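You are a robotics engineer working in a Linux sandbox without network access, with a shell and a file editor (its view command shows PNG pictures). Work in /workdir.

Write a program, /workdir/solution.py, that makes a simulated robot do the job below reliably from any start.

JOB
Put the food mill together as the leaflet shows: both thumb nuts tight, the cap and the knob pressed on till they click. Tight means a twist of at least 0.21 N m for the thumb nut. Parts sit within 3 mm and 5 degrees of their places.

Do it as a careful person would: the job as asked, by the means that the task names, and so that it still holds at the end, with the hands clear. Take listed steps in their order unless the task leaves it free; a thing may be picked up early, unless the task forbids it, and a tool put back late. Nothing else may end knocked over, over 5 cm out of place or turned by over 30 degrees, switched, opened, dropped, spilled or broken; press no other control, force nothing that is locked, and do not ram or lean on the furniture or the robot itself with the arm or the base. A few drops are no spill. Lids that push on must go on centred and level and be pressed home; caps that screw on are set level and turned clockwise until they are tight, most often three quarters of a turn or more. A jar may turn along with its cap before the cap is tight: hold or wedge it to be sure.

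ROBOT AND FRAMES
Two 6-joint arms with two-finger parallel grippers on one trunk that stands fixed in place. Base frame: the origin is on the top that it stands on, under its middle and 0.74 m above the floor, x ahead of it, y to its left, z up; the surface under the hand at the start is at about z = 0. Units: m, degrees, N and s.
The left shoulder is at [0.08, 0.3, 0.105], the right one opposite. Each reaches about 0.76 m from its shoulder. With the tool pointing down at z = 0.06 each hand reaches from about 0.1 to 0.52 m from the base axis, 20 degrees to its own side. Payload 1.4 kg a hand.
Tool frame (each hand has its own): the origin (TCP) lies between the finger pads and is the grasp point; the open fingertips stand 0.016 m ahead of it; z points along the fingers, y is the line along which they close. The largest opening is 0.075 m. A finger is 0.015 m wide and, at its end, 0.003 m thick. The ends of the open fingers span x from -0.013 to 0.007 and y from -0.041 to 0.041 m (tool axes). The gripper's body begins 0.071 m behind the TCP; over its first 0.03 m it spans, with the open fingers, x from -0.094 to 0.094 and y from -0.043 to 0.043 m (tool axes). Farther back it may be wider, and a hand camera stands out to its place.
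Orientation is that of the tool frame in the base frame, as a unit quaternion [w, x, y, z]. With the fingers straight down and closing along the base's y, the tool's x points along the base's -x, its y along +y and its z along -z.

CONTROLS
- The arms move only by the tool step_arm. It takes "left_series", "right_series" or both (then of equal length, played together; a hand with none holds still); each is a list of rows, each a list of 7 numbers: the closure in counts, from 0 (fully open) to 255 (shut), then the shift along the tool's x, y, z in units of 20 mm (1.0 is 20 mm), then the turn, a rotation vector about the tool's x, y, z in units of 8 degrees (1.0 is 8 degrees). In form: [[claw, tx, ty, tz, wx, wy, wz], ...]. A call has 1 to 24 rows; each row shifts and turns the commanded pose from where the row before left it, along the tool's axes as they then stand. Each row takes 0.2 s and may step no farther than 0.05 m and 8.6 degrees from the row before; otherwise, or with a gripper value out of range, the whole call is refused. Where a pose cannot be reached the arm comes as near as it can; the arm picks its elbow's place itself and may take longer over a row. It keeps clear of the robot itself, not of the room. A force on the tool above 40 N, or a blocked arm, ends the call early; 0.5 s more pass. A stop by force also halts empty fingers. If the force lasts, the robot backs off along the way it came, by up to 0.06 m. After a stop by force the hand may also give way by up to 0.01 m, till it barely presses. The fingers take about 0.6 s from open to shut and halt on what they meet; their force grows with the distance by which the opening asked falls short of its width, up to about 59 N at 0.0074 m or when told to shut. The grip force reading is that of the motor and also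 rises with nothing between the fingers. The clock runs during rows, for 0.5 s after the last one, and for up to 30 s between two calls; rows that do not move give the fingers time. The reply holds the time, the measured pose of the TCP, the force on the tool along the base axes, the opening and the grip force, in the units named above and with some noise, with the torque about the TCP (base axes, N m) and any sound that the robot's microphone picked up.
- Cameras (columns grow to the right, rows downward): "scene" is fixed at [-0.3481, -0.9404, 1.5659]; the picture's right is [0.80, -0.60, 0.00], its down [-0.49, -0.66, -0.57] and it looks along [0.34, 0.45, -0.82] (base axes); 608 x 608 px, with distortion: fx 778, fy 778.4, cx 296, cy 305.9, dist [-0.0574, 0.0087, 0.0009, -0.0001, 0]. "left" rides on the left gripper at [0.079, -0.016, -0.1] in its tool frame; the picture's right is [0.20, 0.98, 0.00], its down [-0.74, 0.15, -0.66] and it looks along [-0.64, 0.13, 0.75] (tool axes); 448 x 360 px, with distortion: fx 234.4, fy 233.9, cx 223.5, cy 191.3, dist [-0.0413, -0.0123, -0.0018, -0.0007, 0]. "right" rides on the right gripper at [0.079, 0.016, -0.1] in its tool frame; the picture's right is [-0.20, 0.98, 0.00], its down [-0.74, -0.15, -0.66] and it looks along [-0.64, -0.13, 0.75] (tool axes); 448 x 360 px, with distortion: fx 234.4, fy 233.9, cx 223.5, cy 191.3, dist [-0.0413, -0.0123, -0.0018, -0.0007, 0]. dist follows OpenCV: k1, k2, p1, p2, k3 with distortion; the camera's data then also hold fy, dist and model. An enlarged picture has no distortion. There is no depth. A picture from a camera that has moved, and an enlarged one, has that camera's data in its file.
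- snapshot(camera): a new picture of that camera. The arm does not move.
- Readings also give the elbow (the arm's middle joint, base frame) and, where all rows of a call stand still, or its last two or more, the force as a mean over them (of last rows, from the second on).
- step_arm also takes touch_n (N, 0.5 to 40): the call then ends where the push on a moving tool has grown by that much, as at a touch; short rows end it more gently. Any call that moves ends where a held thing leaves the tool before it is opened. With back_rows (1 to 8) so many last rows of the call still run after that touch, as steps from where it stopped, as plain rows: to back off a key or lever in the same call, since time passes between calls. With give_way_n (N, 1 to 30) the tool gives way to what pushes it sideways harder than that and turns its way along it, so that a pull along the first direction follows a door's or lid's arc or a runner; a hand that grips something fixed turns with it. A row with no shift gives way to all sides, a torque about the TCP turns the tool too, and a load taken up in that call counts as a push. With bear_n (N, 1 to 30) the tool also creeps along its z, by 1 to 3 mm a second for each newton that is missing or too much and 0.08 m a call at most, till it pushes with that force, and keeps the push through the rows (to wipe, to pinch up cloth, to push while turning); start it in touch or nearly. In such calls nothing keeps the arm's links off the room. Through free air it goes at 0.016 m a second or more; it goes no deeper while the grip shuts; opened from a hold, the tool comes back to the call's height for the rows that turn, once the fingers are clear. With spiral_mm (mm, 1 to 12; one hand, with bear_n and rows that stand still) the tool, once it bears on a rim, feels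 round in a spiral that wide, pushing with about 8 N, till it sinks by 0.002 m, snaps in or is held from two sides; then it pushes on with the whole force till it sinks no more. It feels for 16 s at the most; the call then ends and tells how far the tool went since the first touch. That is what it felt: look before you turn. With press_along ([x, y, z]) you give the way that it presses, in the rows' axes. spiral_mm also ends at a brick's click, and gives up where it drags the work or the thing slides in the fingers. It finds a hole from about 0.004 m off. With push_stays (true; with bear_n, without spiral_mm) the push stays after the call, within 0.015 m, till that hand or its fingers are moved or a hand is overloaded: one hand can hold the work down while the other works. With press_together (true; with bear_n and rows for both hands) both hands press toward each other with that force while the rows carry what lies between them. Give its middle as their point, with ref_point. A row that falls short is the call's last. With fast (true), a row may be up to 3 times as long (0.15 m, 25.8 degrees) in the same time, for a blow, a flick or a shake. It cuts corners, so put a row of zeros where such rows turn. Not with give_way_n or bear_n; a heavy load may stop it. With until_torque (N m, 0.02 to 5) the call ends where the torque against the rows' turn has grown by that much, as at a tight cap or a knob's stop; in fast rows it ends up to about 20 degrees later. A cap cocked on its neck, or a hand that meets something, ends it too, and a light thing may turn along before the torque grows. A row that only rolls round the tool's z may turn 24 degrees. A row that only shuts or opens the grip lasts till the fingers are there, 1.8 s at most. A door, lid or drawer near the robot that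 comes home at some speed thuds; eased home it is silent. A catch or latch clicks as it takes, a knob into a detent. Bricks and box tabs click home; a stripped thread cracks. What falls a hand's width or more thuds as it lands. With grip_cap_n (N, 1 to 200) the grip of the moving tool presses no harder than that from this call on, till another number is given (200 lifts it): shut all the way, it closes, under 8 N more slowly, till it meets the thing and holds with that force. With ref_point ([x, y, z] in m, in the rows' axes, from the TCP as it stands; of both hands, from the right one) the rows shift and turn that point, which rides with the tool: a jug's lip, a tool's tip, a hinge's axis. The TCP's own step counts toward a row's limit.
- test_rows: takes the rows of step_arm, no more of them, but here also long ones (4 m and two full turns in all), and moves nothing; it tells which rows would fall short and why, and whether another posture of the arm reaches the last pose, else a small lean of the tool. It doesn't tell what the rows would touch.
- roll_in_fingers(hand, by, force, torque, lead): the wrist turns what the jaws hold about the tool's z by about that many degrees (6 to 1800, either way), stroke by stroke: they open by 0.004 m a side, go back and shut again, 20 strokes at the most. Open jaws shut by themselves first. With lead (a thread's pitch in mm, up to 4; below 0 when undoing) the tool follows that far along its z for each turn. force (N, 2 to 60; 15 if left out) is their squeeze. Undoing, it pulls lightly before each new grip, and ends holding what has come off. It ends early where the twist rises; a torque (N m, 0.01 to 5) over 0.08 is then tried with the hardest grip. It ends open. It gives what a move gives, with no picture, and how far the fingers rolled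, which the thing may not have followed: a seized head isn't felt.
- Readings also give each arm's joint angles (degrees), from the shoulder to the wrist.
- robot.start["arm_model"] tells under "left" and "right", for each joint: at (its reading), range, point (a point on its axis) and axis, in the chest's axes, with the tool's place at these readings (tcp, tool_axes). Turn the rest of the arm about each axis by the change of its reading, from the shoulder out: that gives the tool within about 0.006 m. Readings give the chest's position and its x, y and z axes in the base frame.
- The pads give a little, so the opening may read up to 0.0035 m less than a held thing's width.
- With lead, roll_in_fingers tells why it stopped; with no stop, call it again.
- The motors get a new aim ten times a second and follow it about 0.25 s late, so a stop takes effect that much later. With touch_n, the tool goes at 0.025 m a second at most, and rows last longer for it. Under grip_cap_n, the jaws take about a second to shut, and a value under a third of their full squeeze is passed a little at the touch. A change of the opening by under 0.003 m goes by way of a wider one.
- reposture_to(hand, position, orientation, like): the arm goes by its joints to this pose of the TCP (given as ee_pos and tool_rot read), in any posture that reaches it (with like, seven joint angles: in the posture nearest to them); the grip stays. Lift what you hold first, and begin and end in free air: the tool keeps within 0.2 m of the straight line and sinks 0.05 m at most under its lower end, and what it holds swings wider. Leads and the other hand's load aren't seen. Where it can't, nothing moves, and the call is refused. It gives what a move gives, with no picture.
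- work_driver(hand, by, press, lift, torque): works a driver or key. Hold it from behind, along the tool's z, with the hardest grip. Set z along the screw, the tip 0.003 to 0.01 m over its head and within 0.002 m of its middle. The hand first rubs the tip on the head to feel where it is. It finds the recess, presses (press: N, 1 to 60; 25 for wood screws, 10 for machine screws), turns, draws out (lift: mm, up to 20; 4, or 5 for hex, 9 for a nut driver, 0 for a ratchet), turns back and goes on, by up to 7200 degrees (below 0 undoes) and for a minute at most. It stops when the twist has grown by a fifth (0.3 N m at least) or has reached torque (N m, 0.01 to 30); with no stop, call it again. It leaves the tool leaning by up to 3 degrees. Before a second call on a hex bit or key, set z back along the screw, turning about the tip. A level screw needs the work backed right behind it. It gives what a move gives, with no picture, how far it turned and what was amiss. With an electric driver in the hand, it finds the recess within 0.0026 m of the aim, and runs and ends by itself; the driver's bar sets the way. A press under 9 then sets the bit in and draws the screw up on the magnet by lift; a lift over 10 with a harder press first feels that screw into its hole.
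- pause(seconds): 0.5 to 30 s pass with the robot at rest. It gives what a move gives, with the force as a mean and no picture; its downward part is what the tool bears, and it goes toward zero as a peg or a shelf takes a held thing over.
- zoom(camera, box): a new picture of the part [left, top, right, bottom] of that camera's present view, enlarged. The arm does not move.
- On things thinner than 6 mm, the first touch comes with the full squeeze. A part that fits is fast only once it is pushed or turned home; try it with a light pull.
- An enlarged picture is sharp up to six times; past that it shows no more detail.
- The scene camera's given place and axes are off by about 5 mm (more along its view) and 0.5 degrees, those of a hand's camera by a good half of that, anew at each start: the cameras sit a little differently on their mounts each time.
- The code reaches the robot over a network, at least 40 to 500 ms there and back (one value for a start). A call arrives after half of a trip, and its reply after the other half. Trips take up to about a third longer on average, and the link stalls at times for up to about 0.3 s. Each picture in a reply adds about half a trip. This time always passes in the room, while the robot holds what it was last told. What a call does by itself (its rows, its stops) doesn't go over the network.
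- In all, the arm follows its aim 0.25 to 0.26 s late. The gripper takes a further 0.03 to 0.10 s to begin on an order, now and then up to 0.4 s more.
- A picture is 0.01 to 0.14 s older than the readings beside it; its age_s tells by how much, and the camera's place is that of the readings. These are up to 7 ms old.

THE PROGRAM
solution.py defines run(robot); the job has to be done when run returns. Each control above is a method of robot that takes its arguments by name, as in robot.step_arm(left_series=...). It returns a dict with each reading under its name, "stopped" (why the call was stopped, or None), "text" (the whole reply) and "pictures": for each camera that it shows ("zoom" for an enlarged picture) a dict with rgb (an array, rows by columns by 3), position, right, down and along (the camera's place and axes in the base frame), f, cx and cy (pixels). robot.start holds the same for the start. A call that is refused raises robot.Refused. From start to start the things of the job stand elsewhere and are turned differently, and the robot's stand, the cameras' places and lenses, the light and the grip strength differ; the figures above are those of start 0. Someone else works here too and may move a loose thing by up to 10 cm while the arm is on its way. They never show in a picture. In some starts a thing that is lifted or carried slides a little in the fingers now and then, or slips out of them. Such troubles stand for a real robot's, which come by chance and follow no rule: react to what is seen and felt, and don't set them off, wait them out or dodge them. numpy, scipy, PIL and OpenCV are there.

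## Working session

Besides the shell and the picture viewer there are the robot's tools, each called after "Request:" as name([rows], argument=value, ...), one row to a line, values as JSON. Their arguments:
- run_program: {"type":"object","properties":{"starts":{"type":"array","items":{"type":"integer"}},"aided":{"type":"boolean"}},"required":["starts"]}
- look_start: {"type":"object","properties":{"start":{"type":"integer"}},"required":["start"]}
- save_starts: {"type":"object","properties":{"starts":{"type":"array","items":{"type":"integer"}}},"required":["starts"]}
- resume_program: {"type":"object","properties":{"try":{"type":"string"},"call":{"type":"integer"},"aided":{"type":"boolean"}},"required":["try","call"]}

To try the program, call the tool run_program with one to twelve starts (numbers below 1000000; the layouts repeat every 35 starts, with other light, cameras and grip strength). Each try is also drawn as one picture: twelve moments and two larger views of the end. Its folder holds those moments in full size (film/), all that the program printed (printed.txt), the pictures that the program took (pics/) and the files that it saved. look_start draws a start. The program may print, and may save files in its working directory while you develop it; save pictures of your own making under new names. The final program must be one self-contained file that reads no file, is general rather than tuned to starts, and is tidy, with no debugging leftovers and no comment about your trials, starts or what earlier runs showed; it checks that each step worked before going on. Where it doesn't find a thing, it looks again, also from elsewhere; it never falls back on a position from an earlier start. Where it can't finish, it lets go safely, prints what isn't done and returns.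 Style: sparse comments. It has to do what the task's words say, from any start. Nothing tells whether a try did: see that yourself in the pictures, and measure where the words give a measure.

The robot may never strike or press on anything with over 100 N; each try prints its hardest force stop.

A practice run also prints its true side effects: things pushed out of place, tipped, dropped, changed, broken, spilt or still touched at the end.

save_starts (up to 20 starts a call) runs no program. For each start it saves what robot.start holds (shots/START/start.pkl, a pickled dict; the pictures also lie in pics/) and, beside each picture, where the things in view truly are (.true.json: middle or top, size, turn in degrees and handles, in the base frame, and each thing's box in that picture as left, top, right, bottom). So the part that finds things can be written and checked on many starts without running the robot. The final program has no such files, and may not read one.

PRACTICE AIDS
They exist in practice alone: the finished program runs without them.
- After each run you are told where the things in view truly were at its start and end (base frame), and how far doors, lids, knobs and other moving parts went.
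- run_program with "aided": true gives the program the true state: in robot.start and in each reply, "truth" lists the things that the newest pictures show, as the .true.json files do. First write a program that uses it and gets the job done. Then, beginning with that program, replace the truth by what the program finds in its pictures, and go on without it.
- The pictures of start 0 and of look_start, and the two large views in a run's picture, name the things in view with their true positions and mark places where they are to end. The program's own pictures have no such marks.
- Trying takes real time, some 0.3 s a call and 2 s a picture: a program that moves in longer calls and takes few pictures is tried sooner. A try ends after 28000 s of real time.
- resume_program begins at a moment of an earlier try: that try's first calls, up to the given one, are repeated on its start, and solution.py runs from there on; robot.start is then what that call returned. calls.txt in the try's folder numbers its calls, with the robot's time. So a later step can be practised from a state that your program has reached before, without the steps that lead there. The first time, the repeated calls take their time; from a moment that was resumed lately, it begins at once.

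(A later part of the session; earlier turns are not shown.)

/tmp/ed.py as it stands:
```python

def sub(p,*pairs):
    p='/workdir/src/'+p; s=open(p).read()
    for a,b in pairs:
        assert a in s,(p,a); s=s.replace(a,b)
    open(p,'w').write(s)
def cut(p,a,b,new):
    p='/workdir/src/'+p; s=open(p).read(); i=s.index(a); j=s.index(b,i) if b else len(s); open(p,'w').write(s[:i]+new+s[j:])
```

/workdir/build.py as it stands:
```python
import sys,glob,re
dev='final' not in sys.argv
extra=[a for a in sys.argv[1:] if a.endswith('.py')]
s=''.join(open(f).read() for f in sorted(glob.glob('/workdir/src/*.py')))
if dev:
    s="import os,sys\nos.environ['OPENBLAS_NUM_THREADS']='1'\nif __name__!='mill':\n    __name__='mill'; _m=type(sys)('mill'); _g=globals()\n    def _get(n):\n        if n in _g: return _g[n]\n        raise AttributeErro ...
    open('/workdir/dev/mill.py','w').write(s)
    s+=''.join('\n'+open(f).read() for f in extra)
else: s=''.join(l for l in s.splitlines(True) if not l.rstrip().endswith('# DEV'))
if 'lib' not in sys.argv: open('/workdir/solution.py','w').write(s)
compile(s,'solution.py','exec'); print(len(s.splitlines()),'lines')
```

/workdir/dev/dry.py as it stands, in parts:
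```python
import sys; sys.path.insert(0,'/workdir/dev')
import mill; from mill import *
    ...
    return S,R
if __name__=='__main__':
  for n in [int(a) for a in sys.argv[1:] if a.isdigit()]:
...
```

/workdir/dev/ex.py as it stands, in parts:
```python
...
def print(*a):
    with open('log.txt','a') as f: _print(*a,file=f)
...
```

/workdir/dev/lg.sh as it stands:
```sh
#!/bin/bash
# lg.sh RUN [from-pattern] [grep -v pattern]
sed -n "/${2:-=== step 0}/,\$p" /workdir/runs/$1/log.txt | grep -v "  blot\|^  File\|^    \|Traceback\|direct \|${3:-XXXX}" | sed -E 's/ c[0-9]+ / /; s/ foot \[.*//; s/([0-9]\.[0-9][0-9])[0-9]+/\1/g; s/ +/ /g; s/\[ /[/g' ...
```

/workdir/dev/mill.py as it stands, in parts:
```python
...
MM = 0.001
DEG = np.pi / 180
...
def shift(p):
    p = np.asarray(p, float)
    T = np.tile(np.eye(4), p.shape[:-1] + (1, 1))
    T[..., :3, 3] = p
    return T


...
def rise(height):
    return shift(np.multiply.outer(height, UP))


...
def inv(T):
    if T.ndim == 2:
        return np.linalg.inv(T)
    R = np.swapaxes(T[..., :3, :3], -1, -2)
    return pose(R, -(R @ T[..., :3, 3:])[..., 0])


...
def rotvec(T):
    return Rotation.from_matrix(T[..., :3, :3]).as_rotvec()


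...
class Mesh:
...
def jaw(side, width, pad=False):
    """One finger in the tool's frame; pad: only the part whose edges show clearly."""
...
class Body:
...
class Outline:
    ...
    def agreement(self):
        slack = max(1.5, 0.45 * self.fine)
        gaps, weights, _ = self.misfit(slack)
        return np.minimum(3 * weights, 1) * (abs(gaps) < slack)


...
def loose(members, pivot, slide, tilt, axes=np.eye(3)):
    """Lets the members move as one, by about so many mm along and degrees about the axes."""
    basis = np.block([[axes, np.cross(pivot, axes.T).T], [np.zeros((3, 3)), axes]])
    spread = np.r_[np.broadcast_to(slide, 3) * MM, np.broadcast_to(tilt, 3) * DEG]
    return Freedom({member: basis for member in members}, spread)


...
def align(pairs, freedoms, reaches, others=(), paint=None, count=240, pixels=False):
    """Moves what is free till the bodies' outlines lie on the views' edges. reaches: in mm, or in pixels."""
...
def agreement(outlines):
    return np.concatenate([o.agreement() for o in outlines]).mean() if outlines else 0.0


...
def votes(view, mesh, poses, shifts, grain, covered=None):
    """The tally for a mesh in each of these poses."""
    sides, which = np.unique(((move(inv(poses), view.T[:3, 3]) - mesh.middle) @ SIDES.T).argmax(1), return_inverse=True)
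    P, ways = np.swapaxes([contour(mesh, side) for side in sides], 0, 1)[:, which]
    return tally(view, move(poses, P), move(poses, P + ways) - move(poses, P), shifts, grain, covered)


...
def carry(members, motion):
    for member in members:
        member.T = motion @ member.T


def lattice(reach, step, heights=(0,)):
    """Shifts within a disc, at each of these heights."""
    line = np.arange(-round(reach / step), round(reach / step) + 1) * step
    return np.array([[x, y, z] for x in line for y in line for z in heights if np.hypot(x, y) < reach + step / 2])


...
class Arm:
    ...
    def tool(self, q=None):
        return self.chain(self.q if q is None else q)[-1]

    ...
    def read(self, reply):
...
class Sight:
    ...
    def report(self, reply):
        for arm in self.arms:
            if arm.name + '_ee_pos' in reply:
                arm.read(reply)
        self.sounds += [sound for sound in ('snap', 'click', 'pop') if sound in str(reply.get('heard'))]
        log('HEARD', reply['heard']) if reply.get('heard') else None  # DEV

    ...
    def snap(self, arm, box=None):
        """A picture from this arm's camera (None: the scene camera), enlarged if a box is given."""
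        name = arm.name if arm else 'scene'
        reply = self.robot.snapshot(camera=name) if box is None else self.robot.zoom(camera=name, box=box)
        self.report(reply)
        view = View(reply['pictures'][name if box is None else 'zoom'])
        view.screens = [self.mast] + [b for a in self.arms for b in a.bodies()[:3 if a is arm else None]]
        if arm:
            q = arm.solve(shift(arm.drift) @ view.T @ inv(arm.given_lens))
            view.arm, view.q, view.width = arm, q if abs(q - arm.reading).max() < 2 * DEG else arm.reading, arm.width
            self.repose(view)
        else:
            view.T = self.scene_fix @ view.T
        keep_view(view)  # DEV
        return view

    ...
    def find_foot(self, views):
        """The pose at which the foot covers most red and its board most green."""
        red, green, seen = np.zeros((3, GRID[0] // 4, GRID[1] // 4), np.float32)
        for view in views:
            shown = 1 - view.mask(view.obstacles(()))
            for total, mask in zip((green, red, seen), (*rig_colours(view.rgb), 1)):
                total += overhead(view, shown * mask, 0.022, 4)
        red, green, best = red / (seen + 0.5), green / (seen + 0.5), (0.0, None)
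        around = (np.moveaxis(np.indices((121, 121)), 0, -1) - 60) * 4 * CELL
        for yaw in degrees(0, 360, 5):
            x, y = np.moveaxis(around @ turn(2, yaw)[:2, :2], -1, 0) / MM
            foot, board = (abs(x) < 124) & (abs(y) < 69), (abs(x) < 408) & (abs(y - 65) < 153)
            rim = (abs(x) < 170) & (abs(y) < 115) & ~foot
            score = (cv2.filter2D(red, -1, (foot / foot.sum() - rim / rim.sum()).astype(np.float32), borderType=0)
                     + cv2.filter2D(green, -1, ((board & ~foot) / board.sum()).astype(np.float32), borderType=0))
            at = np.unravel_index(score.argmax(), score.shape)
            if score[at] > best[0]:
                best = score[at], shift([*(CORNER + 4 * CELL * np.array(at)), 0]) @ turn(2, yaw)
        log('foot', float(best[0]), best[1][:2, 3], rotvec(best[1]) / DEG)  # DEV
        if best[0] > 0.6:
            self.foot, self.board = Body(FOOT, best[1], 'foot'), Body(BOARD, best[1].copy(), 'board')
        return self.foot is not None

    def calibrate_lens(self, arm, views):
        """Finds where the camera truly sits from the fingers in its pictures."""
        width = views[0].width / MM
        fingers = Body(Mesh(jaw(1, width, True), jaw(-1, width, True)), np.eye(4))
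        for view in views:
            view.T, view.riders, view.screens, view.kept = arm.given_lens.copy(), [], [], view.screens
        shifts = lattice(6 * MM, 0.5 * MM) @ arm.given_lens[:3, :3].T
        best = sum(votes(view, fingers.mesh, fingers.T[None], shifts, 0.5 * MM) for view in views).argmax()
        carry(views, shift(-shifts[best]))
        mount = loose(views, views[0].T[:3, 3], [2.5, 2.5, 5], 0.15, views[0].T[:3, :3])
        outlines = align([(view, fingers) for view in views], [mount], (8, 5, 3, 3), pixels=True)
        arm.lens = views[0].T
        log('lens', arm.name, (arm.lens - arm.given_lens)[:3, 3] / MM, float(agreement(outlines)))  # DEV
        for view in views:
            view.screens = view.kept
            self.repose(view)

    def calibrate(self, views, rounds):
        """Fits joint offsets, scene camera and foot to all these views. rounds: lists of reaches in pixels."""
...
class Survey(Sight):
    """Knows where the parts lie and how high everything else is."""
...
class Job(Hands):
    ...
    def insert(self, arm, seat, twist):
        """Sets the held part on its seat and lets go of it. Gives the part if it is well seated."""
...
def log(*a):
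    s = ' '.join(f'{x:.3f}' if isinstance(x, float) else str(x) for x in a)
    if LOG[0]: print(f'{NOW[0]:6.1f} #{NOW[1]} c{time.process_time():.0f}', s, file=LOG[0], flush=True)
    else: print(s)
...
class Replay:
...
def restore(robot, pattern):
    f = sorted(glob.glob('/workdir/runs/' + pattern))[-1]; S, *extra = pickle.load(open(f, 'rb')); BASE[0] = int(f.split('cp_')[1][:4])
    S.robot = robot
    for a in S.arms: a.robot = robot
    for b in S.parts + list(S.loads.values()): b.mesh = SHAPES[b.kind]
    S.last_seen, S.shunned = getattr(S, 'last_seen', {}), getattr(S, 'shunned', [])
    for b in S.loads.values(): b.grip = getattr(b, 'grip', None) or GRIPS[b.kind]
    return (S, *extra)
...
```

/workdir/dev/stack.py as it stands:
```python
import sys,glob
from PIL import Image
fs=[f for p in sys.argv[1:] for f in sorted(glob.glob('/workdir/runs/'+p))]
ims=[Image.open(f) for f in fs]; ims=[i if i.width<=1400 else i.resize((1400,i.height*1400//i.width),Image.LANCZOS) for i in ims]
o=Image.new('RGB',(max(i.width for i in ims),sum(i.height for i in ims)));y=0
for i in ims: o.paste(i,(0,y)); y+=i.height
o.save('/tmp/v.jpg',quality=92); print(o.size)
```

View /tmp/v.jpg

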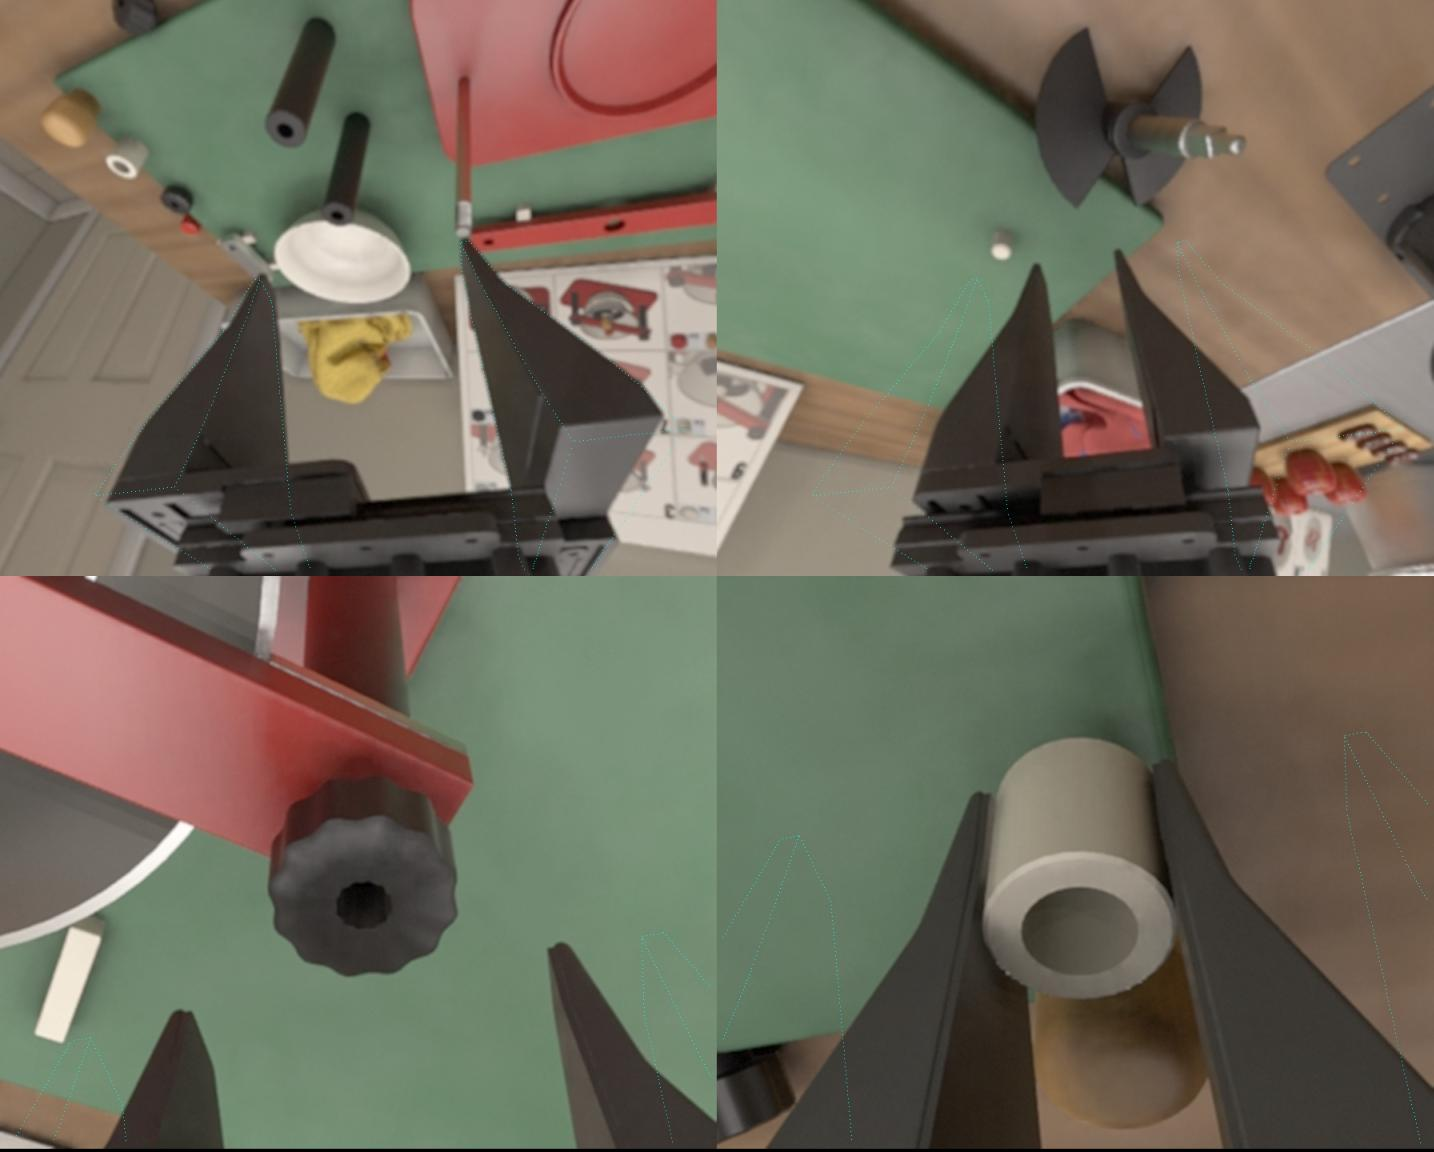

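```bash
cd /workdir; cat > /tmp/lens.py <<'E'
import sys; sys.path.insert(0,'/workdir/dev')
from mill import *
import mill; mill.log=lambda *a:None
def lens_views(run):
    R=Replay(run); S=Survey(R); V={a:[] for a in S.arms}
    for k,(n,a,d) in enumerate(R.calls[:36]):
        if isinstance(d,str): continue
        if n=='snapshot' and a['camera']!='scene':
            NOW[1]=k; arm={x.name:x for x in S.arms}[a['camera']]; V[arm].append(S.snap(arm))
        elif n!='snapshot': S.report(d)
    return S,V
def fit(arm,views,depths,tilt=0.15,start=None):
    width=views[0].width/MM; fingers=Body(Mesh(jaw(1,width,True),jaw(-1,width,True)),np.eye(4)); out=[]
    for dz in depths:
        for v in views: v.T,v.riders,v.screens=arm.given_lens@rise(dz*MM),[],[]
        shifts=lattice(8*MM,0.5*MM)@arm.given_lens[:3,:3].T
        sc=sum(votes(v,fingers.mesh,fingers.T[None],shifts,0.5*MM) for v in views)
        carry(views,shift(-shifts[sc.argmax()]))
        mount=loose(views,views[0].T[:3,3],[2.5,2.5,5],tilt,views[0].T[:3,:3])
        o=align([(v,fingers) for v in views],[mount],(8,5,3,3),pixels=True)
        D=inv(arm.given_lens)@views[0].T
        out.append((float(agreement(o)),dz,float(sc.max()/len(views)),D[:3,3]/MM,rotvec(D)/DEG,views[0].T))
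    return out
if __name__=='__main__':
  np.set_printoptions(precision=1)
  for run in sys.argv[1:]:
    S,V=lens_views(run)
    for arm,views in V.items():
        out=fit(arm,views,(0,-9,-6,-3,3,6,9)); b=max(out,key=lambda o:o[0]); o=out[0]
        print(run[4:],arm.name[0],f'{o[0]:.2f}',o[3],'best',f'{b[0]:.2f}',b[1],b[3],np.round(b[4],2).tolist(),'votes at',max(out,key=lambda o:o[2])[1],flush=True)
E
timeout 500 python /tmp/lens.py 024_start{26,27,28,29,30,31,32,33,34,37} 022_start{2,85,81}
```

```text
start26 l 0.68 [ 0.4 -3.6 -3.3] best 0.71 -6 [ 0.3 -3.6 -3.5] [-0.11, 0.18, 0.18] votes at -3
start26 r 0.53 [-1.1 -2.4  3.7] best 0.67 3 [-1.1 -2.6  4.9] [-0.01, 0.13, -0.04] votes at 3
start27 l 0.39 [ 0.8 -1.8  0.6] best 0.69 3 [ 3.5 -2.2  7. ] [-0.28, -0.08, -0.26] votes at 9
start27 r 0.40 [-1.8 -5.4 -0.4] best 0.69 -9 [-0.1 -5.5 -7.3] [-0.15, -0.05, -0.06] votes at -9
start28 l 0.66 [-2.6 -3.  -2.1] best 0.67 -3 [-2.5 -3.  -2.1] [-0.22, -0.0, -0.25] votes at -3
start28 r 0.59 [-1.   3.5  1.8] best 0.59 3 [-1.   3.5  1.9] [-0.62, 0.02, -0.13] votes at 0
start29 l 0.53 [ 0.2 -0.3  3.1] best 0.67 6 [-0.5 -0.9  5.2] [-0.12, 0.36, -0.04] votes at 6
start29 r 0.66 [ 3.9 -3.   3.6] best 0.68 6 [ 4.  -2.9  3.7] [0.05, 0.02, -0.15] votes at 3
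start30 l 0.43 [ 2.8 -4.  -0.7] best 0.67 -9 [ 3.  -2.7 -5.7] [-0.22, -0.11, -0.03] votes at -3
start30 r 0.44 [-2.5 -3.6 -1.1] best 0.62 -6 [-2.4 -2.2 -5.7] [-0.05, -0.06, 0.1] votes at -6
start31 l 0.27 [ 1.7 -0.2 -1.2] best 0.66 -9 [-0.  -2.5 -7.1] [0.02, 0.24, -0.22] votes at -6
start31 r 0.64 [ 0.1  0.7 -0.7] best 0.65 -3 [-0.   0.6 -0.7] [-0.4, 0.14, -0.07] votes at 0
start32 l 0.70 [-1.  -4.2 -1.1] best 0.70 -3 [-1.  -4.2 -1.2] [-0.44, -0.01, 0.14] votes at 0
start32 r 0.61 [-2.3  2.4 -2.1] best 0.62 -3 [-2.4  2.4 -2.2] [-0.01, -0.08, 0.07] votes at 0
start33 l 0.68 [ 0.6 -1.3 -0.9] best 0.68 0 [ 0.6 -1.3 -0.9] [-0.06, -0.05, 0.13] votes at 0
start33 r 0.47 [ 2.8 -0.3 -1.5] best 0.65 -3 [ 2.7  0.6 -4.9] [0.2, -0.16, -0.08] votes at -6
start34 l 0.59 [ 0.8  2.2 -1.2] best 0.60 -6 [ 0.8  2.1 -1.3] [-0.18, 0.21, -0.22] votes at 0
start34 r 0.60 [ 0.2  0.2 -0.8] best 0.61 -3 [ 0.2  0.1 -0.8] [-0.49, 0.07, -0.1] votes at 0
start37 l 0.67 [-0.1  2.1 -2.5] best 0.67 0 [-0.1  2.1 -2.5] [-0.04, -0.0, 0.09] votes at -3
start37 r 0.62 [-2.4  0.5  2.6] best 0.62 0 [-2.4  0.5  2.6] [-0.11, 0.04, -0.14] votes at 3
start2 l 0.47 [ 3.4 -4.2 -1.6] best 0.66 -9 [ 3.  -3.7 -5.3] [-0.44, 0.06, 0.04] votes at -3
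start2 r 0.64 [-0.6 -2.5  0.5] best 0.66 -3 [-0.6 -2.4  0.4] [-0.05, 0.06, -0.19] votes at 0
start85 l 0.35 [-3.4  2.4  0. ] best 0.69 9 [-2.3 -1.5  8.8] [-0.4, -0.14, 0.23] votes at 9
start85 r 0.55 [ 1.3 -0.8  3.1] best 0.67 6 [ 1.4 -1.3  4.4] [-0.12, 0.05, 0.03] votes at 3
start81 l 0.66 [-3.1  0.8 -0.6] best 0.69 -3 [-2.9  0.6 -0.6] [-0.42, -0.13, -0.22] votes at 0
start81 r 0.52 [ 1.3 -3.   3.3] best 0.68 6 [ 1.2 -3.9  5.7] [-0.03, -0.05, 0.36] votes at 6
```

```bash
cd /workdir; python - <<'E'
exec(open('/tmp/ed.py').read())
cut('60_sight.py',"        for view in views:\n            view.T, view.riders, view.screens, view.kept","        for view in views:\n            view.screens = view.kept","""        bare, fits = [copy.copy(view) for view in views], []
        shifts = lattice(8 * MM, 0.5 * MM) @ arm.given_lens[:3, :3].T
        for depth in np.arange(-12, 13, 3) * MM:
            for view in bare:
                view.T, view.riders, view.screens = arm.given_lens @ rise(depth), [], []
            best = sum(votes(view, fingers.mesh, fingers.T[None], shifts, 0.5 * MM) for view in bare).argmax()
            carry(bare, shift(-shifts[best]))
            mount = loose(bare, bare[0].T[:3, 3], [2.5, 2.5, 5], 0.15, bare[0].T[:3, :3])
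            fits.append((agreement(align([(view, fingers) for view in bare], [mount], (8, 5, 3, 3), pixels=True)), bare[0].T))
        arm.lens = max(fits, key=lambda found: found[0])[1]
        log('lens', arm.name, (inv(arm.given_lens) @ arm.lens)[:3, 3] / MM, float(max(f for f, _ in fits)))  # DEV
""")
sub('60_sight.py',("            view.screens = view.kept\n",""))
E
sed -n '/def calibrate_lens/,/def calibrate(/p' src/60_sight.py; python build.py lib; cat > /tmp/recal.py <<'E'
import sys; sys.path.insert(0,'/workdir/dev')
from mill import *
import mill
def recal(run):
    n0=[int(l.split('#')[1].split()[0]) for l in open(f'/workdir/runs/{run}/log.txt') if ' cal ' in l]
    R=Replay(run); S=Job(R); V=[]
    def take(a,b):
        for k in range(a,b):
            n,x,d=R.calls[k]
            if isinstance(d,str): continue
            if n=='snapshot': NOW[1]=k; V.append(S.snap({y.name:y for y in S.arms}.get(x['camera'])))
            else: S.report(d)
    take(0,n0[0])
    for arm in S.arms: S.calibrate_lens(arm,[v for v in V if v.arm is arm])
    S.find_foot(V); S.calibrate(V,[(40,28),(20,14),(7,4)]); take(n0[0],n0[-1])
    S.calibrate(V,[(16,10),(7,5),(4,3)]); return S,R,V
if __name__=='__main__':
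    S,R,V=recal('024_start30'); S0=restore(R,'024_start30/cp_*_step8.pkl')[0]
    for k in (751,762,773,778):
        for s in (S0,S):
            s.report(R.calls[k-1][2]); T=s.arms[1].tool(); F=s.foot.T
            print(k,(inv(F)@T)[:3,3]/MM,(inv(F)@T)[:3,2],end=' | ')
        print()
E
timeout 300 python /tmp/recal.py | cut -c1-200
```

```text
    def calibrate_lens(self, arm, views):
        """Finds where the camera truly sits from the fingers in its pictures."""
        width = views[0].width / MM
        fingers = Body(Mesh(jaw(1, width, True), jaw(-1, width, True)), np.eye(4))
        bare, fits = [copy.copy(view) for view in views], []
        shifts = lattice(8 * MM, 0.5 * MM) @ arm.given_lens[:3, :3].T
        for depth in np.arange(-12, 13, 3) * MM:
            for view in bare:
                view.T, view.riders, view.screens = arm.given_lens @ rise(depth), [], []
            best = sum(votes(view, fingers.mesh, fingers.T[None], shifts, 0.5 * MM) for view in bare).argmax()
            carry(bare, shift(-shifts[best]))
            mount = loose(bare, bare[0].T[:3, 3], [2.5, 2.5, 5], 0.15, bare[0].T[:3, :3])
            fits.append((agreement(align([(view, fingers) for view in bare], [mount], (8, 5, 3, 3), pixels=True)), bare[0].T))
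        arm.lens = max(fits, key=lambda found: found[0])[1]
        log('lens', arm.name, (inv(arm.given_lens) @ arm.lens)[:3, 3] / MM, float(max(f for f, _ in fits)))  # DEV
        for view in views:
            self.repose(view)

    def calibrate(self, views, rounds):
2717 lines
lens left [ 3.015 -2.714 -5.731] 0.675
lens right [-2.35  -2.178 -5.698] 0.620
foot 1.260 [ 0.264 -0.256] [ -0.  -0. -90.]
cal (40, 28) [-0.8  2.   0.4 -1.5  0.  -0.7 -1.   3.7 -1.1] [ 0.3 -0.  -0.1  2.1  1.5  1.5  1.2 -3.3  6.6] [ 0.258 -0.264 -0.   ] -90.218 0.437
cal (20, 14) [-0.7  2.7  0.6 -2.   0.  -0.3 -1.2  4.  -0.9] [ 0.2  0.   0.1  2.   1.4  1.5  1.  -4.3  6.3] [ 0.258 -0.265 -0.   ] -90.150 0.469
cal (7, 4) [-0.3  1.7  0.5 -1.2  0.2  0.6  0.   2.1 -0.3] [ 0.5  0.  -0.3  2.1  1.6  1.7  0.2 -3.   1.9] [ 0.257 -0.265 -0.   ] -90.140 0.545
cal (16, 10) [-0.1  0.8 -0.8  0.9  1.   0.5  1.9 -0.1 -1.7] [ 0.8  0.6  1.5  0.8  1.7  1.7 -2.1 -0.3  3.5] [ 0.255 -0.263 -0.   ] -89.902 0.430
cal (7, 5) [ 0.1  0.7  0.6 -0.6  0.6  0.9  0.8  1.1 -2.7] [ 0.5 -0.2  1.1  1.3  1.5  1.7 -1.  -1.6  1.9] [ 0.257 -0.264 -0.   ] -90.081 0.504
cal (4, 3) [ 0.1  0.6  0.6 -0.7  0.5  1.   0.9  1.7 -3.8] [ 0.4 -0.4  1.7  0.8  1.5  1.6 -1.5 -2.   1.9] [ 0.258 -0.264 -0.   ] -90.080 0.501
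751 [-102.768   -7.436  157.963] [-0.005 -0.029 -1.   ] | 751 [-99.499  -9.113 152.113] [-0.009 -0.044 -0.999] | 
762 [-104.467    1.007  158.864] [-0.002  0.005 -1.   ] | 762 [-101.06    -0.854  153.067] [-0.006 -0.011 -1.   ] | 
773 [-104.015    1.285  158.595] [ 0.005  0.005 -1.   ] | 773 [-100.676   -0.696  153.015] [ 0.001 -0.011 -1.   ] | 
778 [-104.337    3.149  159.141] [ 0.005  0.016 -1.   ] | 778 [-101.405    1.256  153.891] [ 0.     0.001 -1.   ] | 
```

```bash
cd /workdir; W=140 dev/lg.sh 024_start29 "step 10" "stack\|direct\|held\|ground\|at grasp\|gripped" | head -100
```

```text
1490.1 #795 === step 10 crank
1499.9 #801 inspect crank 0.77 [0.39 -0.64 0.04] [-1.14 -0.99 2.98] 1.59
1499.9 #801 plan crank 7.61 right True pitch 15.00 False None
1507.7 #805 pregrasp crank 0.73 [1.47 3.36 0.02] [1.86]
1517.4 #811 in hand crank 0.92 moved [0.55 -0.19 1.05] [0.32 -0.16 -0.46] [0.21]
1529.2 #818 measure crank [1, 1, 1] 0.89 0.83 moved [-1.62 -1.27 1.07] [-0.60 0.91 0.10] st [-3.1 1.3 -1.2]
1536.5 #823 measure crank [1, 1, 1] 0.90 0.86 moved [0.25 0.01 -0.24] [0.02 -0.11 0.10] st [-1.9 0.5 -0.9]
1539.6 #824 line up 1.17 [6.10] settled 0.14
1542.4 #825 slid 14.40 13.88 [-0.7 -0.2] [1.3 0.5 0.6]
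1544.6 #826 slid 5.88 9.41 [0.2 -0.4] [0.7 0.5 5.9]
1546.8 #827 slid -0.97 8.56 [0.3 -0. ] [-0.2 0.7 10.4]
1555.6 #829 rubbed 8.56 0.61 1.54 [-1.9 -1.8 -0.5]
1560.9 #835 measure crank [1, 1, 1] 0.90 0.85 moved [-2.45 -1.79 0.67] [-8.91 6.14 7.74] st [-1.8 1.1 -0.9]
1560.9 #835 seated? crank 0.90 0.70 [1.39] 11.87
1565.9 #839 measure crank [1, 1, 1] 0.90 0.85 moved [-0.22 -0.14 0.20] [-0.50 -0.02 0.15 ] st [-1.8 0.9 -0.9]
1565.9 #839 seated? crank 0.90 0.77 [1.82] 12.35
1565.9 #839 TROUBLE the crank is not well seated 
1586.1 #850 inspect crank 0.81 [0.27 -0.23 0.15 ] [1.56 0.21 -2.06] 11.35
1586.1 #850 plan crank 14.76 right True pitch 30.00 False None
1599.2 #853 pregrasp crank 0.72 [-0.26 3.45 -0.01] [3.35]
1607.3 #858 in hand crank 0.94 moved [-0.58 -0.60 2.78] [0.34 -0.45 -0.67] [0.96]
1615.7 #865 measure crank [1, 1, 1] 0.88 0.83 moved [-0.59 -0.63 0.32] [-0.37 -0.14 -0.21 ] st [-1.8 2.1 -0.9]
1620.3 #869 measure crank [1, 1, 1] 0.93 0.84 moved [-0.03 0.03 -0.48] [0.50 0.10 0.14] st [-1.8 2.4 -0.9]
1625.6 #871 line up 2.72 [8.07] settled 0.49
1628.4 #872 slid 14.40 13.36 [-1.3 -1.4] [1.7 0.6 1.2]
1631.6 #874 slid 5.36 9.26 [0.1 0.5] [-0.1 -1.9 4.9]
1633.8 #875 slid -1.24 1.60 [-0.1 -0.7] [-0.1 0.4 4.4]
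1639.4 #881 measure crank [1, 1, 1] 0.91 0.87 moved [2.64 -0.26 -0.05] [-7.75 7.90 0.82] st [-0.9 1.8 -0.8]
1639.4 #881 seated? crank 0.91 0.57 [1.19] 11.28
1647.5 #886 measure crank [1, 1, 1] 0.89 0.87 moved [0.04 0.10 0.06] [-0.29 -0.26 0.12] st [-0.8 1.9 -0.8]
1647.5 #886 seated? crank 0.89 0.63 [1.14] 11.30
1647.5 #886 TROUBLE the crank is not well seated 
1677.2 #900 inspect crank 0.83 [0.27 -0.23 0.15] [0.44 0.04 -0.48] 11.96
1677.2 #900 plan crank 18.11 right True pitch 35.00 False None
1690.3 #904 pregrasp crank 0.68 [-0.63 1.46 -0.03 ] [1.11]
1699.2 #909 in hand crank 0.95 moved [-1.4 -1.17 1.18] [0.49 -0.98 -1.51] [0.89]
1706.5 #915 measure crank [1, 1, 1] 0.89 0.85 moved [-0.14 -0.82 -0.11] [0.09 0.14 -0.22] st [-1.3 2.8 -0.6]
1711.8 #920 measure crank [1, 1, 1] 0.94 0.85 moved [-0.37 0.44 0.04] [0.27 -0.03 0.08] st [-1.5 3.1 -0.5]
1719.5 #924 line up 1.90 [7.74] settled 1.37
1722.3 #925 slid 14.40 13.49 [-1. -1.7] [1.5 0.6 1.3]
1725.7 #927 slid 5.49 5.24 [-1.3 -0.7] [1.9 -1.1 0.6]
1727.9 #928 slid -4.00 -0.13 [-0.2 -0.9] [-0.2 0.1 2.8]
1733.4 #934 measure crank [1, 1, 1] 0.93 0.86 moved [1.82 0.30 1.71 ] [-7.00 9.78 9.24] st [-1.2 3. -0.7]
1733.4 #934 seated? crank 0.93 0.20 [1.58] 14.26
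1741.2 #939 measure crank [1, 1, 1] 0.92 0.85 moved [0.05 0.07 0.02] [-0.01 -0.22 0.12] st [-1.3 3. -0.7]
1741.2 #939 seated? crank 0.92 0.27 [1.63] 14.15
1741.2 #939 TROUBLE the crank is not well seated 
1770.7 #953 inspect crank 0.80 [0.27 -0.23 0.15 ] [0.15 -0.16 -1.12] 14.69
1770.7 #953 plan crank 19.55 right False pitch 35.00 False [0.27 -0.23 0.15 ]
1791.6 #959 pregrasp crank 0.74 [-0.13 -0.82 0.00] [-1.51]
1801.7 #965 in hand crank 0.91 moved [-0.45 -1.91 -0.89] [0.70 -0.59 -0.60] [-1.18]
1811.5 #970 in hand crank 0.89 moved [0.06 -0.41 -0.24] [0.04 -0.64 -0.00] [-0.16]
1830.4 #982 scan crank [0.29 -0.48 0.03] 0.75 [0.29 -0.47 0.01] 0.43 [0.29 -0.47 0.02] 0.35 [0.29 -0.47 0.03] 0.30 0.75
1830.4 #982 inspect crank 0.75 [0.29 -0.48 0.03] [-0.40 0.21 -6.09] 1.29
1830.4 #982 plan crank 15.89 right False pitch 5.00 False [0.29 -0.48 0.03]
1843.3 #985 pregrasp crank 0.70 [-1.80 1.19 0.01] [0.27]
1855.5 #993 in hand crank 0.77 moved [-1.42 -0.19 0.85] [0.20 0.67 -0.04] [0.41]
1861.6 #996 in hand crank 0.75 moved [0.27 -0.99 -0.19] [-0.18 0.15 -0.08 ] [-0.06]
1877.4 #1007 inspect crank 0.78 [0.26 -0.53 0.03] [0.07 -1.41 -0.28] 0.95
1877.4 #1007 plan crank 14.05 right True pitch 5.00 False [0.26 -0.53 0.03]
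1888.3 #1011 pregrasp crank 0.70 [-0.10 0.92 -0.00] [0.02]
1900.2 #1019 in hand crank 0.82 moved [0.46 -0.44 -0.15] [0.02 -0.44 -0.11] [0.22]
1913.8 #1026 measure crank [1, 1, 1] 0.92 0.86 moved [-2.09 -1.15 -0.19] [-0.48 1.22 0.17] st [-2.3 0.5 -1. ]
1918.1 #1031 measure crank [1, 1, 1] 0.91 0.86 moved [-0.46 0.32 -0.06] [0.41 -0.01 0.13] st [-2.6 1.3 -0.8]
1922.6 #1033 line up 1.07 [6.33] settled 0.57
1925.4 #1034 slid 14.40 15.03 [-0.7 -0.4] [1.1 1.3 1.4]
1927.6 #1035 slid 7.03 5.32 [-0.2 -1. ] [2.5 1.6 1.7]
1929.8 #1036 slid -4.00 3.33 [-0. -0.3] [2.4 1.1 8.8]
1938.5 #1038 rubbed 3.33 2.75 0.88 [2. 1.2 6. ]
1940.7 #1039 slid -4.00 2.52 [0.6 -0.8] [1.4 0.8 9.9]
1945.9 #1045 measure crank [1, 1, 1] 0.93 0.87 moved [0.97 -1.35 -0.32] [-10.28 10.93 8.51] st [-1.4 -0.1 -0.8]
1945.9 #1045 seated? crank 0.93 0.85 [2.17] 15.47
1953.7 #1050 measure crank [1, 1, 1] 0.94 0.87 moved [-0.09 0.06 0.16] [-0.81 -0.28 0.31] st [-1.4 -0.1 -0.8]
1953.7 #1050 seated? crank 0.94 1.04 [2.37] 15.98
1953.7 #1050 TROUBLE the crank is not well seated 
1976.1 #1062 inspect crank 0.84 [0.28 -0.24 0.14] [1.53 -0.29 -2.21] 15.17
1976.1 #1062 plan crank 24.87 right False pitch 20.00 False [0.28 -0.24 0.14]
1986.8 #1065 pregrasp crank 0.69 [-0.18 3.26 0.00] [3.32]
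1995.7 #1070 in hand crank 0.92 moved [-1.03 -1.81 1.19] [-0.02 -1.36 -1.55] [1.68]
2005.1 #1075 in hand crank 0.88 moved [-0.50 -0.29 -0.22] [0.04 -0.40 0.14 ] [0.28]
2023.2 #1087 inspect crank 0.62 [0.30 -0.04 0.03] [-0.10 -1.17 -2.30] 1.78
2023.2 #1087 plan crank 17.03 left False pitch 5.00 False [0.30 -0.04 0.03]
2071.2 #1094 pregrasp crank 0.62 [-2.94 -5.10 -0.02] [-10.05]
2083.1 #1102 in hand crank 0.92 moved [1.60 1.22 -3.02] [-0.48 0.59 -0.12] [-6.63]
2087.5 #1105 in hand crank 0.91 moved [1.87 2.41 -4.57 ] [0.10 -0.48 0.07] [-1.22]
2103.1 #1116 inspect crank 0.74 [0.25 0.01 0.03 ] [1.75 0.95 -1.04] 0.67
2103.1 #1116 plan crank 15.57 left False pitch 0.00 False [0.25 0.01 0.03]
2116.6 #1121 pregrasp crank 0.70 [-1.24 1.15 0.02] [-0.47]
2129.8 #1130 in hand crank 0.73 moved [-1.02 -0.09 0.04] [-0.17 -1.21 0.27] [0.18]
2133.7 #1133 in hand crank 0.74 moved [0.39 0.29 -0.34] [0.07 0.29 -0.07] [0.73]
2150.3 #1144 inspect crank 0.74 [0.24 0.00 0.02] [-1.74 0.87 -1.02] 0.82
2150.3 #1144 TROUBLE there is no way to grasp the crank 
2156.9 #1150 inspect crank 0.76 [0.24 0.00 0.03 ] [0.08 -0.85 -0.58] 0.80
2156.9 #1150 TROUBLE there is no way to grasp the crank 
2162.4 #1155 inspect crank 0.74 [0.24 0.00 0.02] [-0.26 -0.55 -0.87] 0.77
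2162.4 #1155 TROUBLE there is no way to grasp the crank 
2169.8 #1161 inspect crank 0.77 [0.24 -0. 0.03 ] [0.05 -1.41 0.02] 0.34
2169.8 #1161 plan crank 18.29 left False pitch 0.00 False [0.24 0. 0.03]
2178.6 #1164 pregrasp crank 0.66 [1.22 1.73 -0.01] [-2.93]
2190.6 #1172 in hand crank 0.79 moved [-1.55 -2.13 -0.04] [0.08 -1.21 0.04] [-0.27]
```

```bash
cd /workdir; ls runs/024_start29/fits | awk -F_ '$1>790' | tr '\n' ' '; python dev/stack.py '024_start29/fits/083*' '024_start29/fits/082[4-9]*'
```

```text
0795_measure_nut.jpg 0801_inspect_crank.jpg 0805_pregrasp_crank.jpg 0811_hand_crank.jpg 0818_measure_crank.jpg 0823_measure_crank.jpg 0835_measure_crank.jpg 0839_measure_crank.jpg 0850_inspect_crank.jpg 0853_pregrasp_crank.jpg 0858_hand_crank.jpg 0865_measure_crank.jpg 0869_measure_crank.jpg 0881_measure_crank.jpg 0886_measure_crank.jpg 0900_inspect_crank.jpg 0904_pregrasp_crank.jpg 0909_hand_crank.jpg 0915_measure_crank.jpg 0920_measure_crank.jpg 0934_measure_crank.jpg 0939_measure_crank.jpg 0953_inspect_crank.jpg 0959_pregrasp_crank.jpg 0965_hand_crank.jpg 0970_hand_crank.jpg 0982_inspect_crank.jpg 0985_pregrasp_crank.jpg 0993_hand_crank.jpg 0996_hand_crank.jpg 1007_inspect_crank.jpg 1011_pregrasp_crank.jpg 1019_hand_crank.jpg 1026_measure_crank.jpg 1031_measure_crank.jpg 1045_measure_crank.jpg 1050_measure_crank.jpg 1062_inspect_crank.jpg 1065_pregrasp_crank.jpg 1070_hand_crank.jpg 1075_hand_crank.jpg 1087_inspect_crank.jpg 1094_pregrasp_crank.jpg 1102_hand_crank.jpg 1105_hand_crank.jpg 1116_inspect_crank.jpg 1121_pregrasp_crank.jpg 1130_hand_crank.jpg 1133_hand_crank.jpg 1144_inspect_crank.jpg 1150_inspect_crank.jpg 1155_inspect_crank.jpg 1161_inspect_crank.jpg 1164_pregrasp_crank.jpg 1172_hand_crank.jpg 1173_hand_crank.jpg 1192_inspect_crank.jpg 1196_pregrasp_crank.jpg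 1205_hand_crank.jpg 1208_hand_crank.jpg (1344, 894)
```

View /tmp/v.jpg

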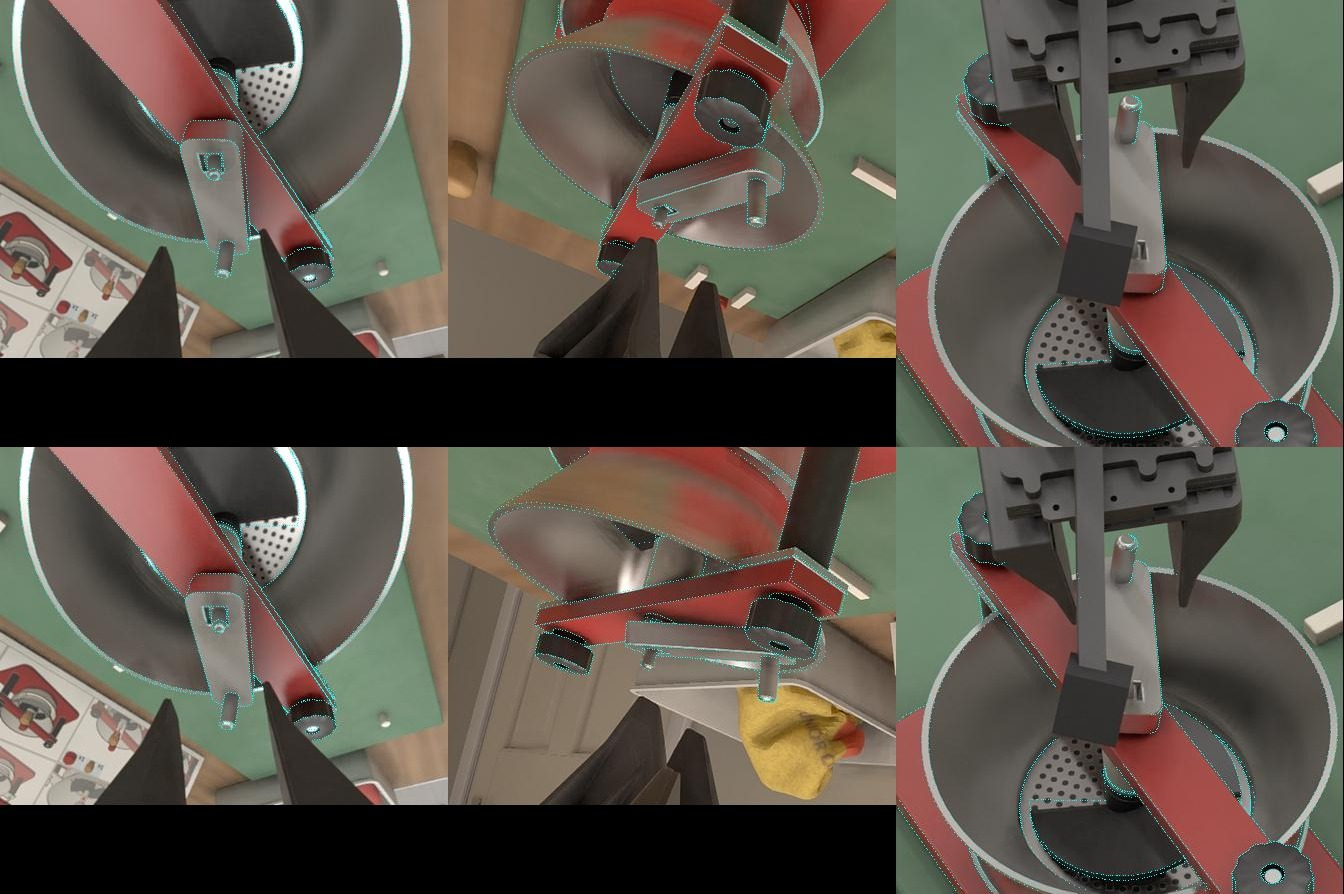

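```bash
cd /workdir; python - <<'E'
import sys; sys.path.insert(0,'/workdir/dev')
from mill import *
for s in (29,32,26,27,28,30,31,33,34,37,45,51):
    R=Replay(f'024_start{s}'); steps={int(l.split('#')[1].split()[0]):l.split()[-1] for l in open(R.dir+'/log.txt') if '=== step' in l}; last=None; out=[]; on=False
    for k,(n,a,d) in enumerate(R.calls):
        if k in steps and (on or steps[k]=='paddle'): on=True; out.append(steps[k][:4]+':')
        if isinstance(d,str) or not on: continue
        for t in d.get('truth') or []:
            if t['name']=='mill paddle' and t['centre'][2]>0.11 and t['centre'][2]<0.125 and (last is None or abs(t['yaw']-last)>4): last=t['yaw']; out.append(f'{last:.0f}')
    print(s,' '.join(out))
E
W=140 dev/lg.sh 024_start29 "step 5" "stack\|direct\|held\|ground\|at grasp\|gripped" | head -22
```

```text
29 padd: 66 1 bush: brid: nut: nut: cran: -13 -27 -32 -38 -26 -42
32 padd: 1 bush: brid: nut: nut: cran: -11 -32 knob: cap:
26 padd: 88 bush: brid: nut: nut: cran: knob: cap:
27 padd: 91 bush: brid: nut: nut: cran: knob: cap:
28 padd: -91 bush: brid: nut: nut: cran: knob: cap:
30 padd: -89 bush: brid: nut:
31 padd: 57 1 bush: brid: nut: nut: cran: knob: cap:
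33 padd: 2 bush: brid: nut: nut: cran: knob: cap:
34 padd: -178 bush: brid: nut: nut: cran: 175 knob: cap:
37 padd: 91 bush: brid: nut: nut: cran: knob: cap:
45 padd: 86 bush: brid: nut: nut: cran: 123 96 knob: cap:
51 padd: -144 179 bush: brid: nut: nut: cran: knob: cap:
 636.6 #361 === step 5 paddle
 652.3 #370 inspect paddle 0.73 [0.18 0.08 0.06] [1.15 -0.85 -0.29] 0.30
 652.3 #370 plan paddle 1.99 right True pitch 15.00 False None
 664.7 #374 pregrasp paddle 0.65 [-2.74 7.91 0.05] [6.91]
 676.8 #382 in hand paddle 0.83 moved [-0.61 -0.80 3.15] [-0.22 -0.50 -0.37 ] [4.09]
 691.8 #392 measure paddle [2, 1, 1] 0.81 0.82 moved [-2.61 -1.13 2.85 ] [0.13 -0.50 -0.24] st [-1. 1.9 -0.8]
 697.4 #397 measure paddle [2, 1, 1] 0.84 0.81 moved [-0.36 0.52 -0.30] [-0.04 0.45 0.32] st [-1. 1.2 -1.1]
 702.4 #399 line up 1.68 [7.8] settled 0.16
 705.2 #400 slid 12.50 12.57 [-0.4 -1.1] [2.2 0.7 -0.6]
 708.4 #402 slid 4.57 5.39 [0.6 -0.2] [1.3 0.4 0.1]
 710.6 #403 slid -4.00 0.35 [0.5 0.2] [1. 0.2 5.4]
 715.9 #410 measure paddle [2, 1, 1] 0.80 0.80 moved [-0.18 -0.29 0.06] [-0.58 0.07 -0.19] st [-0.8 1.2 -0.8]
 715.9 #410 seated? paddle 0.80 0.74 [-0.03] 0.52
 715.9 #410 TRUE paddle [257. -261. 117.] yaw 1.0 tilt 0 z [0.07, 0.16]
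 715.9 #410 === step 6 bush
 740.2 #422 inspect bush 0.65 [0.44 -0.58 0.03 ] [-1.91 -0.83 0.49 ] 1.50
 740.2 #422 plan bush 3.34 right True pitch 30.00 False None
 747.5 #426 pregrasp bush 0.74 [4.57 -0.27 0.05] [2.35]
 758.6 #434 in hand bush 0.98 moved [-2.29 0.90 1.87] [0.26 0.64 0.34 ] [0.28]
 771.2 #441 measure bush [1, 1, 1] 0.89 0.83 moved [-0.54 1.04 -0.09] [-0.31 -0.31 0.55] st [0.9 1.6 -0.7]
 775.2 #446 measure bush [1, 1, 1] 0.91 0.81 moved [0.42 0. -0.11] [0.06 0.10 0.41] st [1.1 1.7 -0.8]
 779.5 #448 line up 1.33 [6.93] settled 0.47
```

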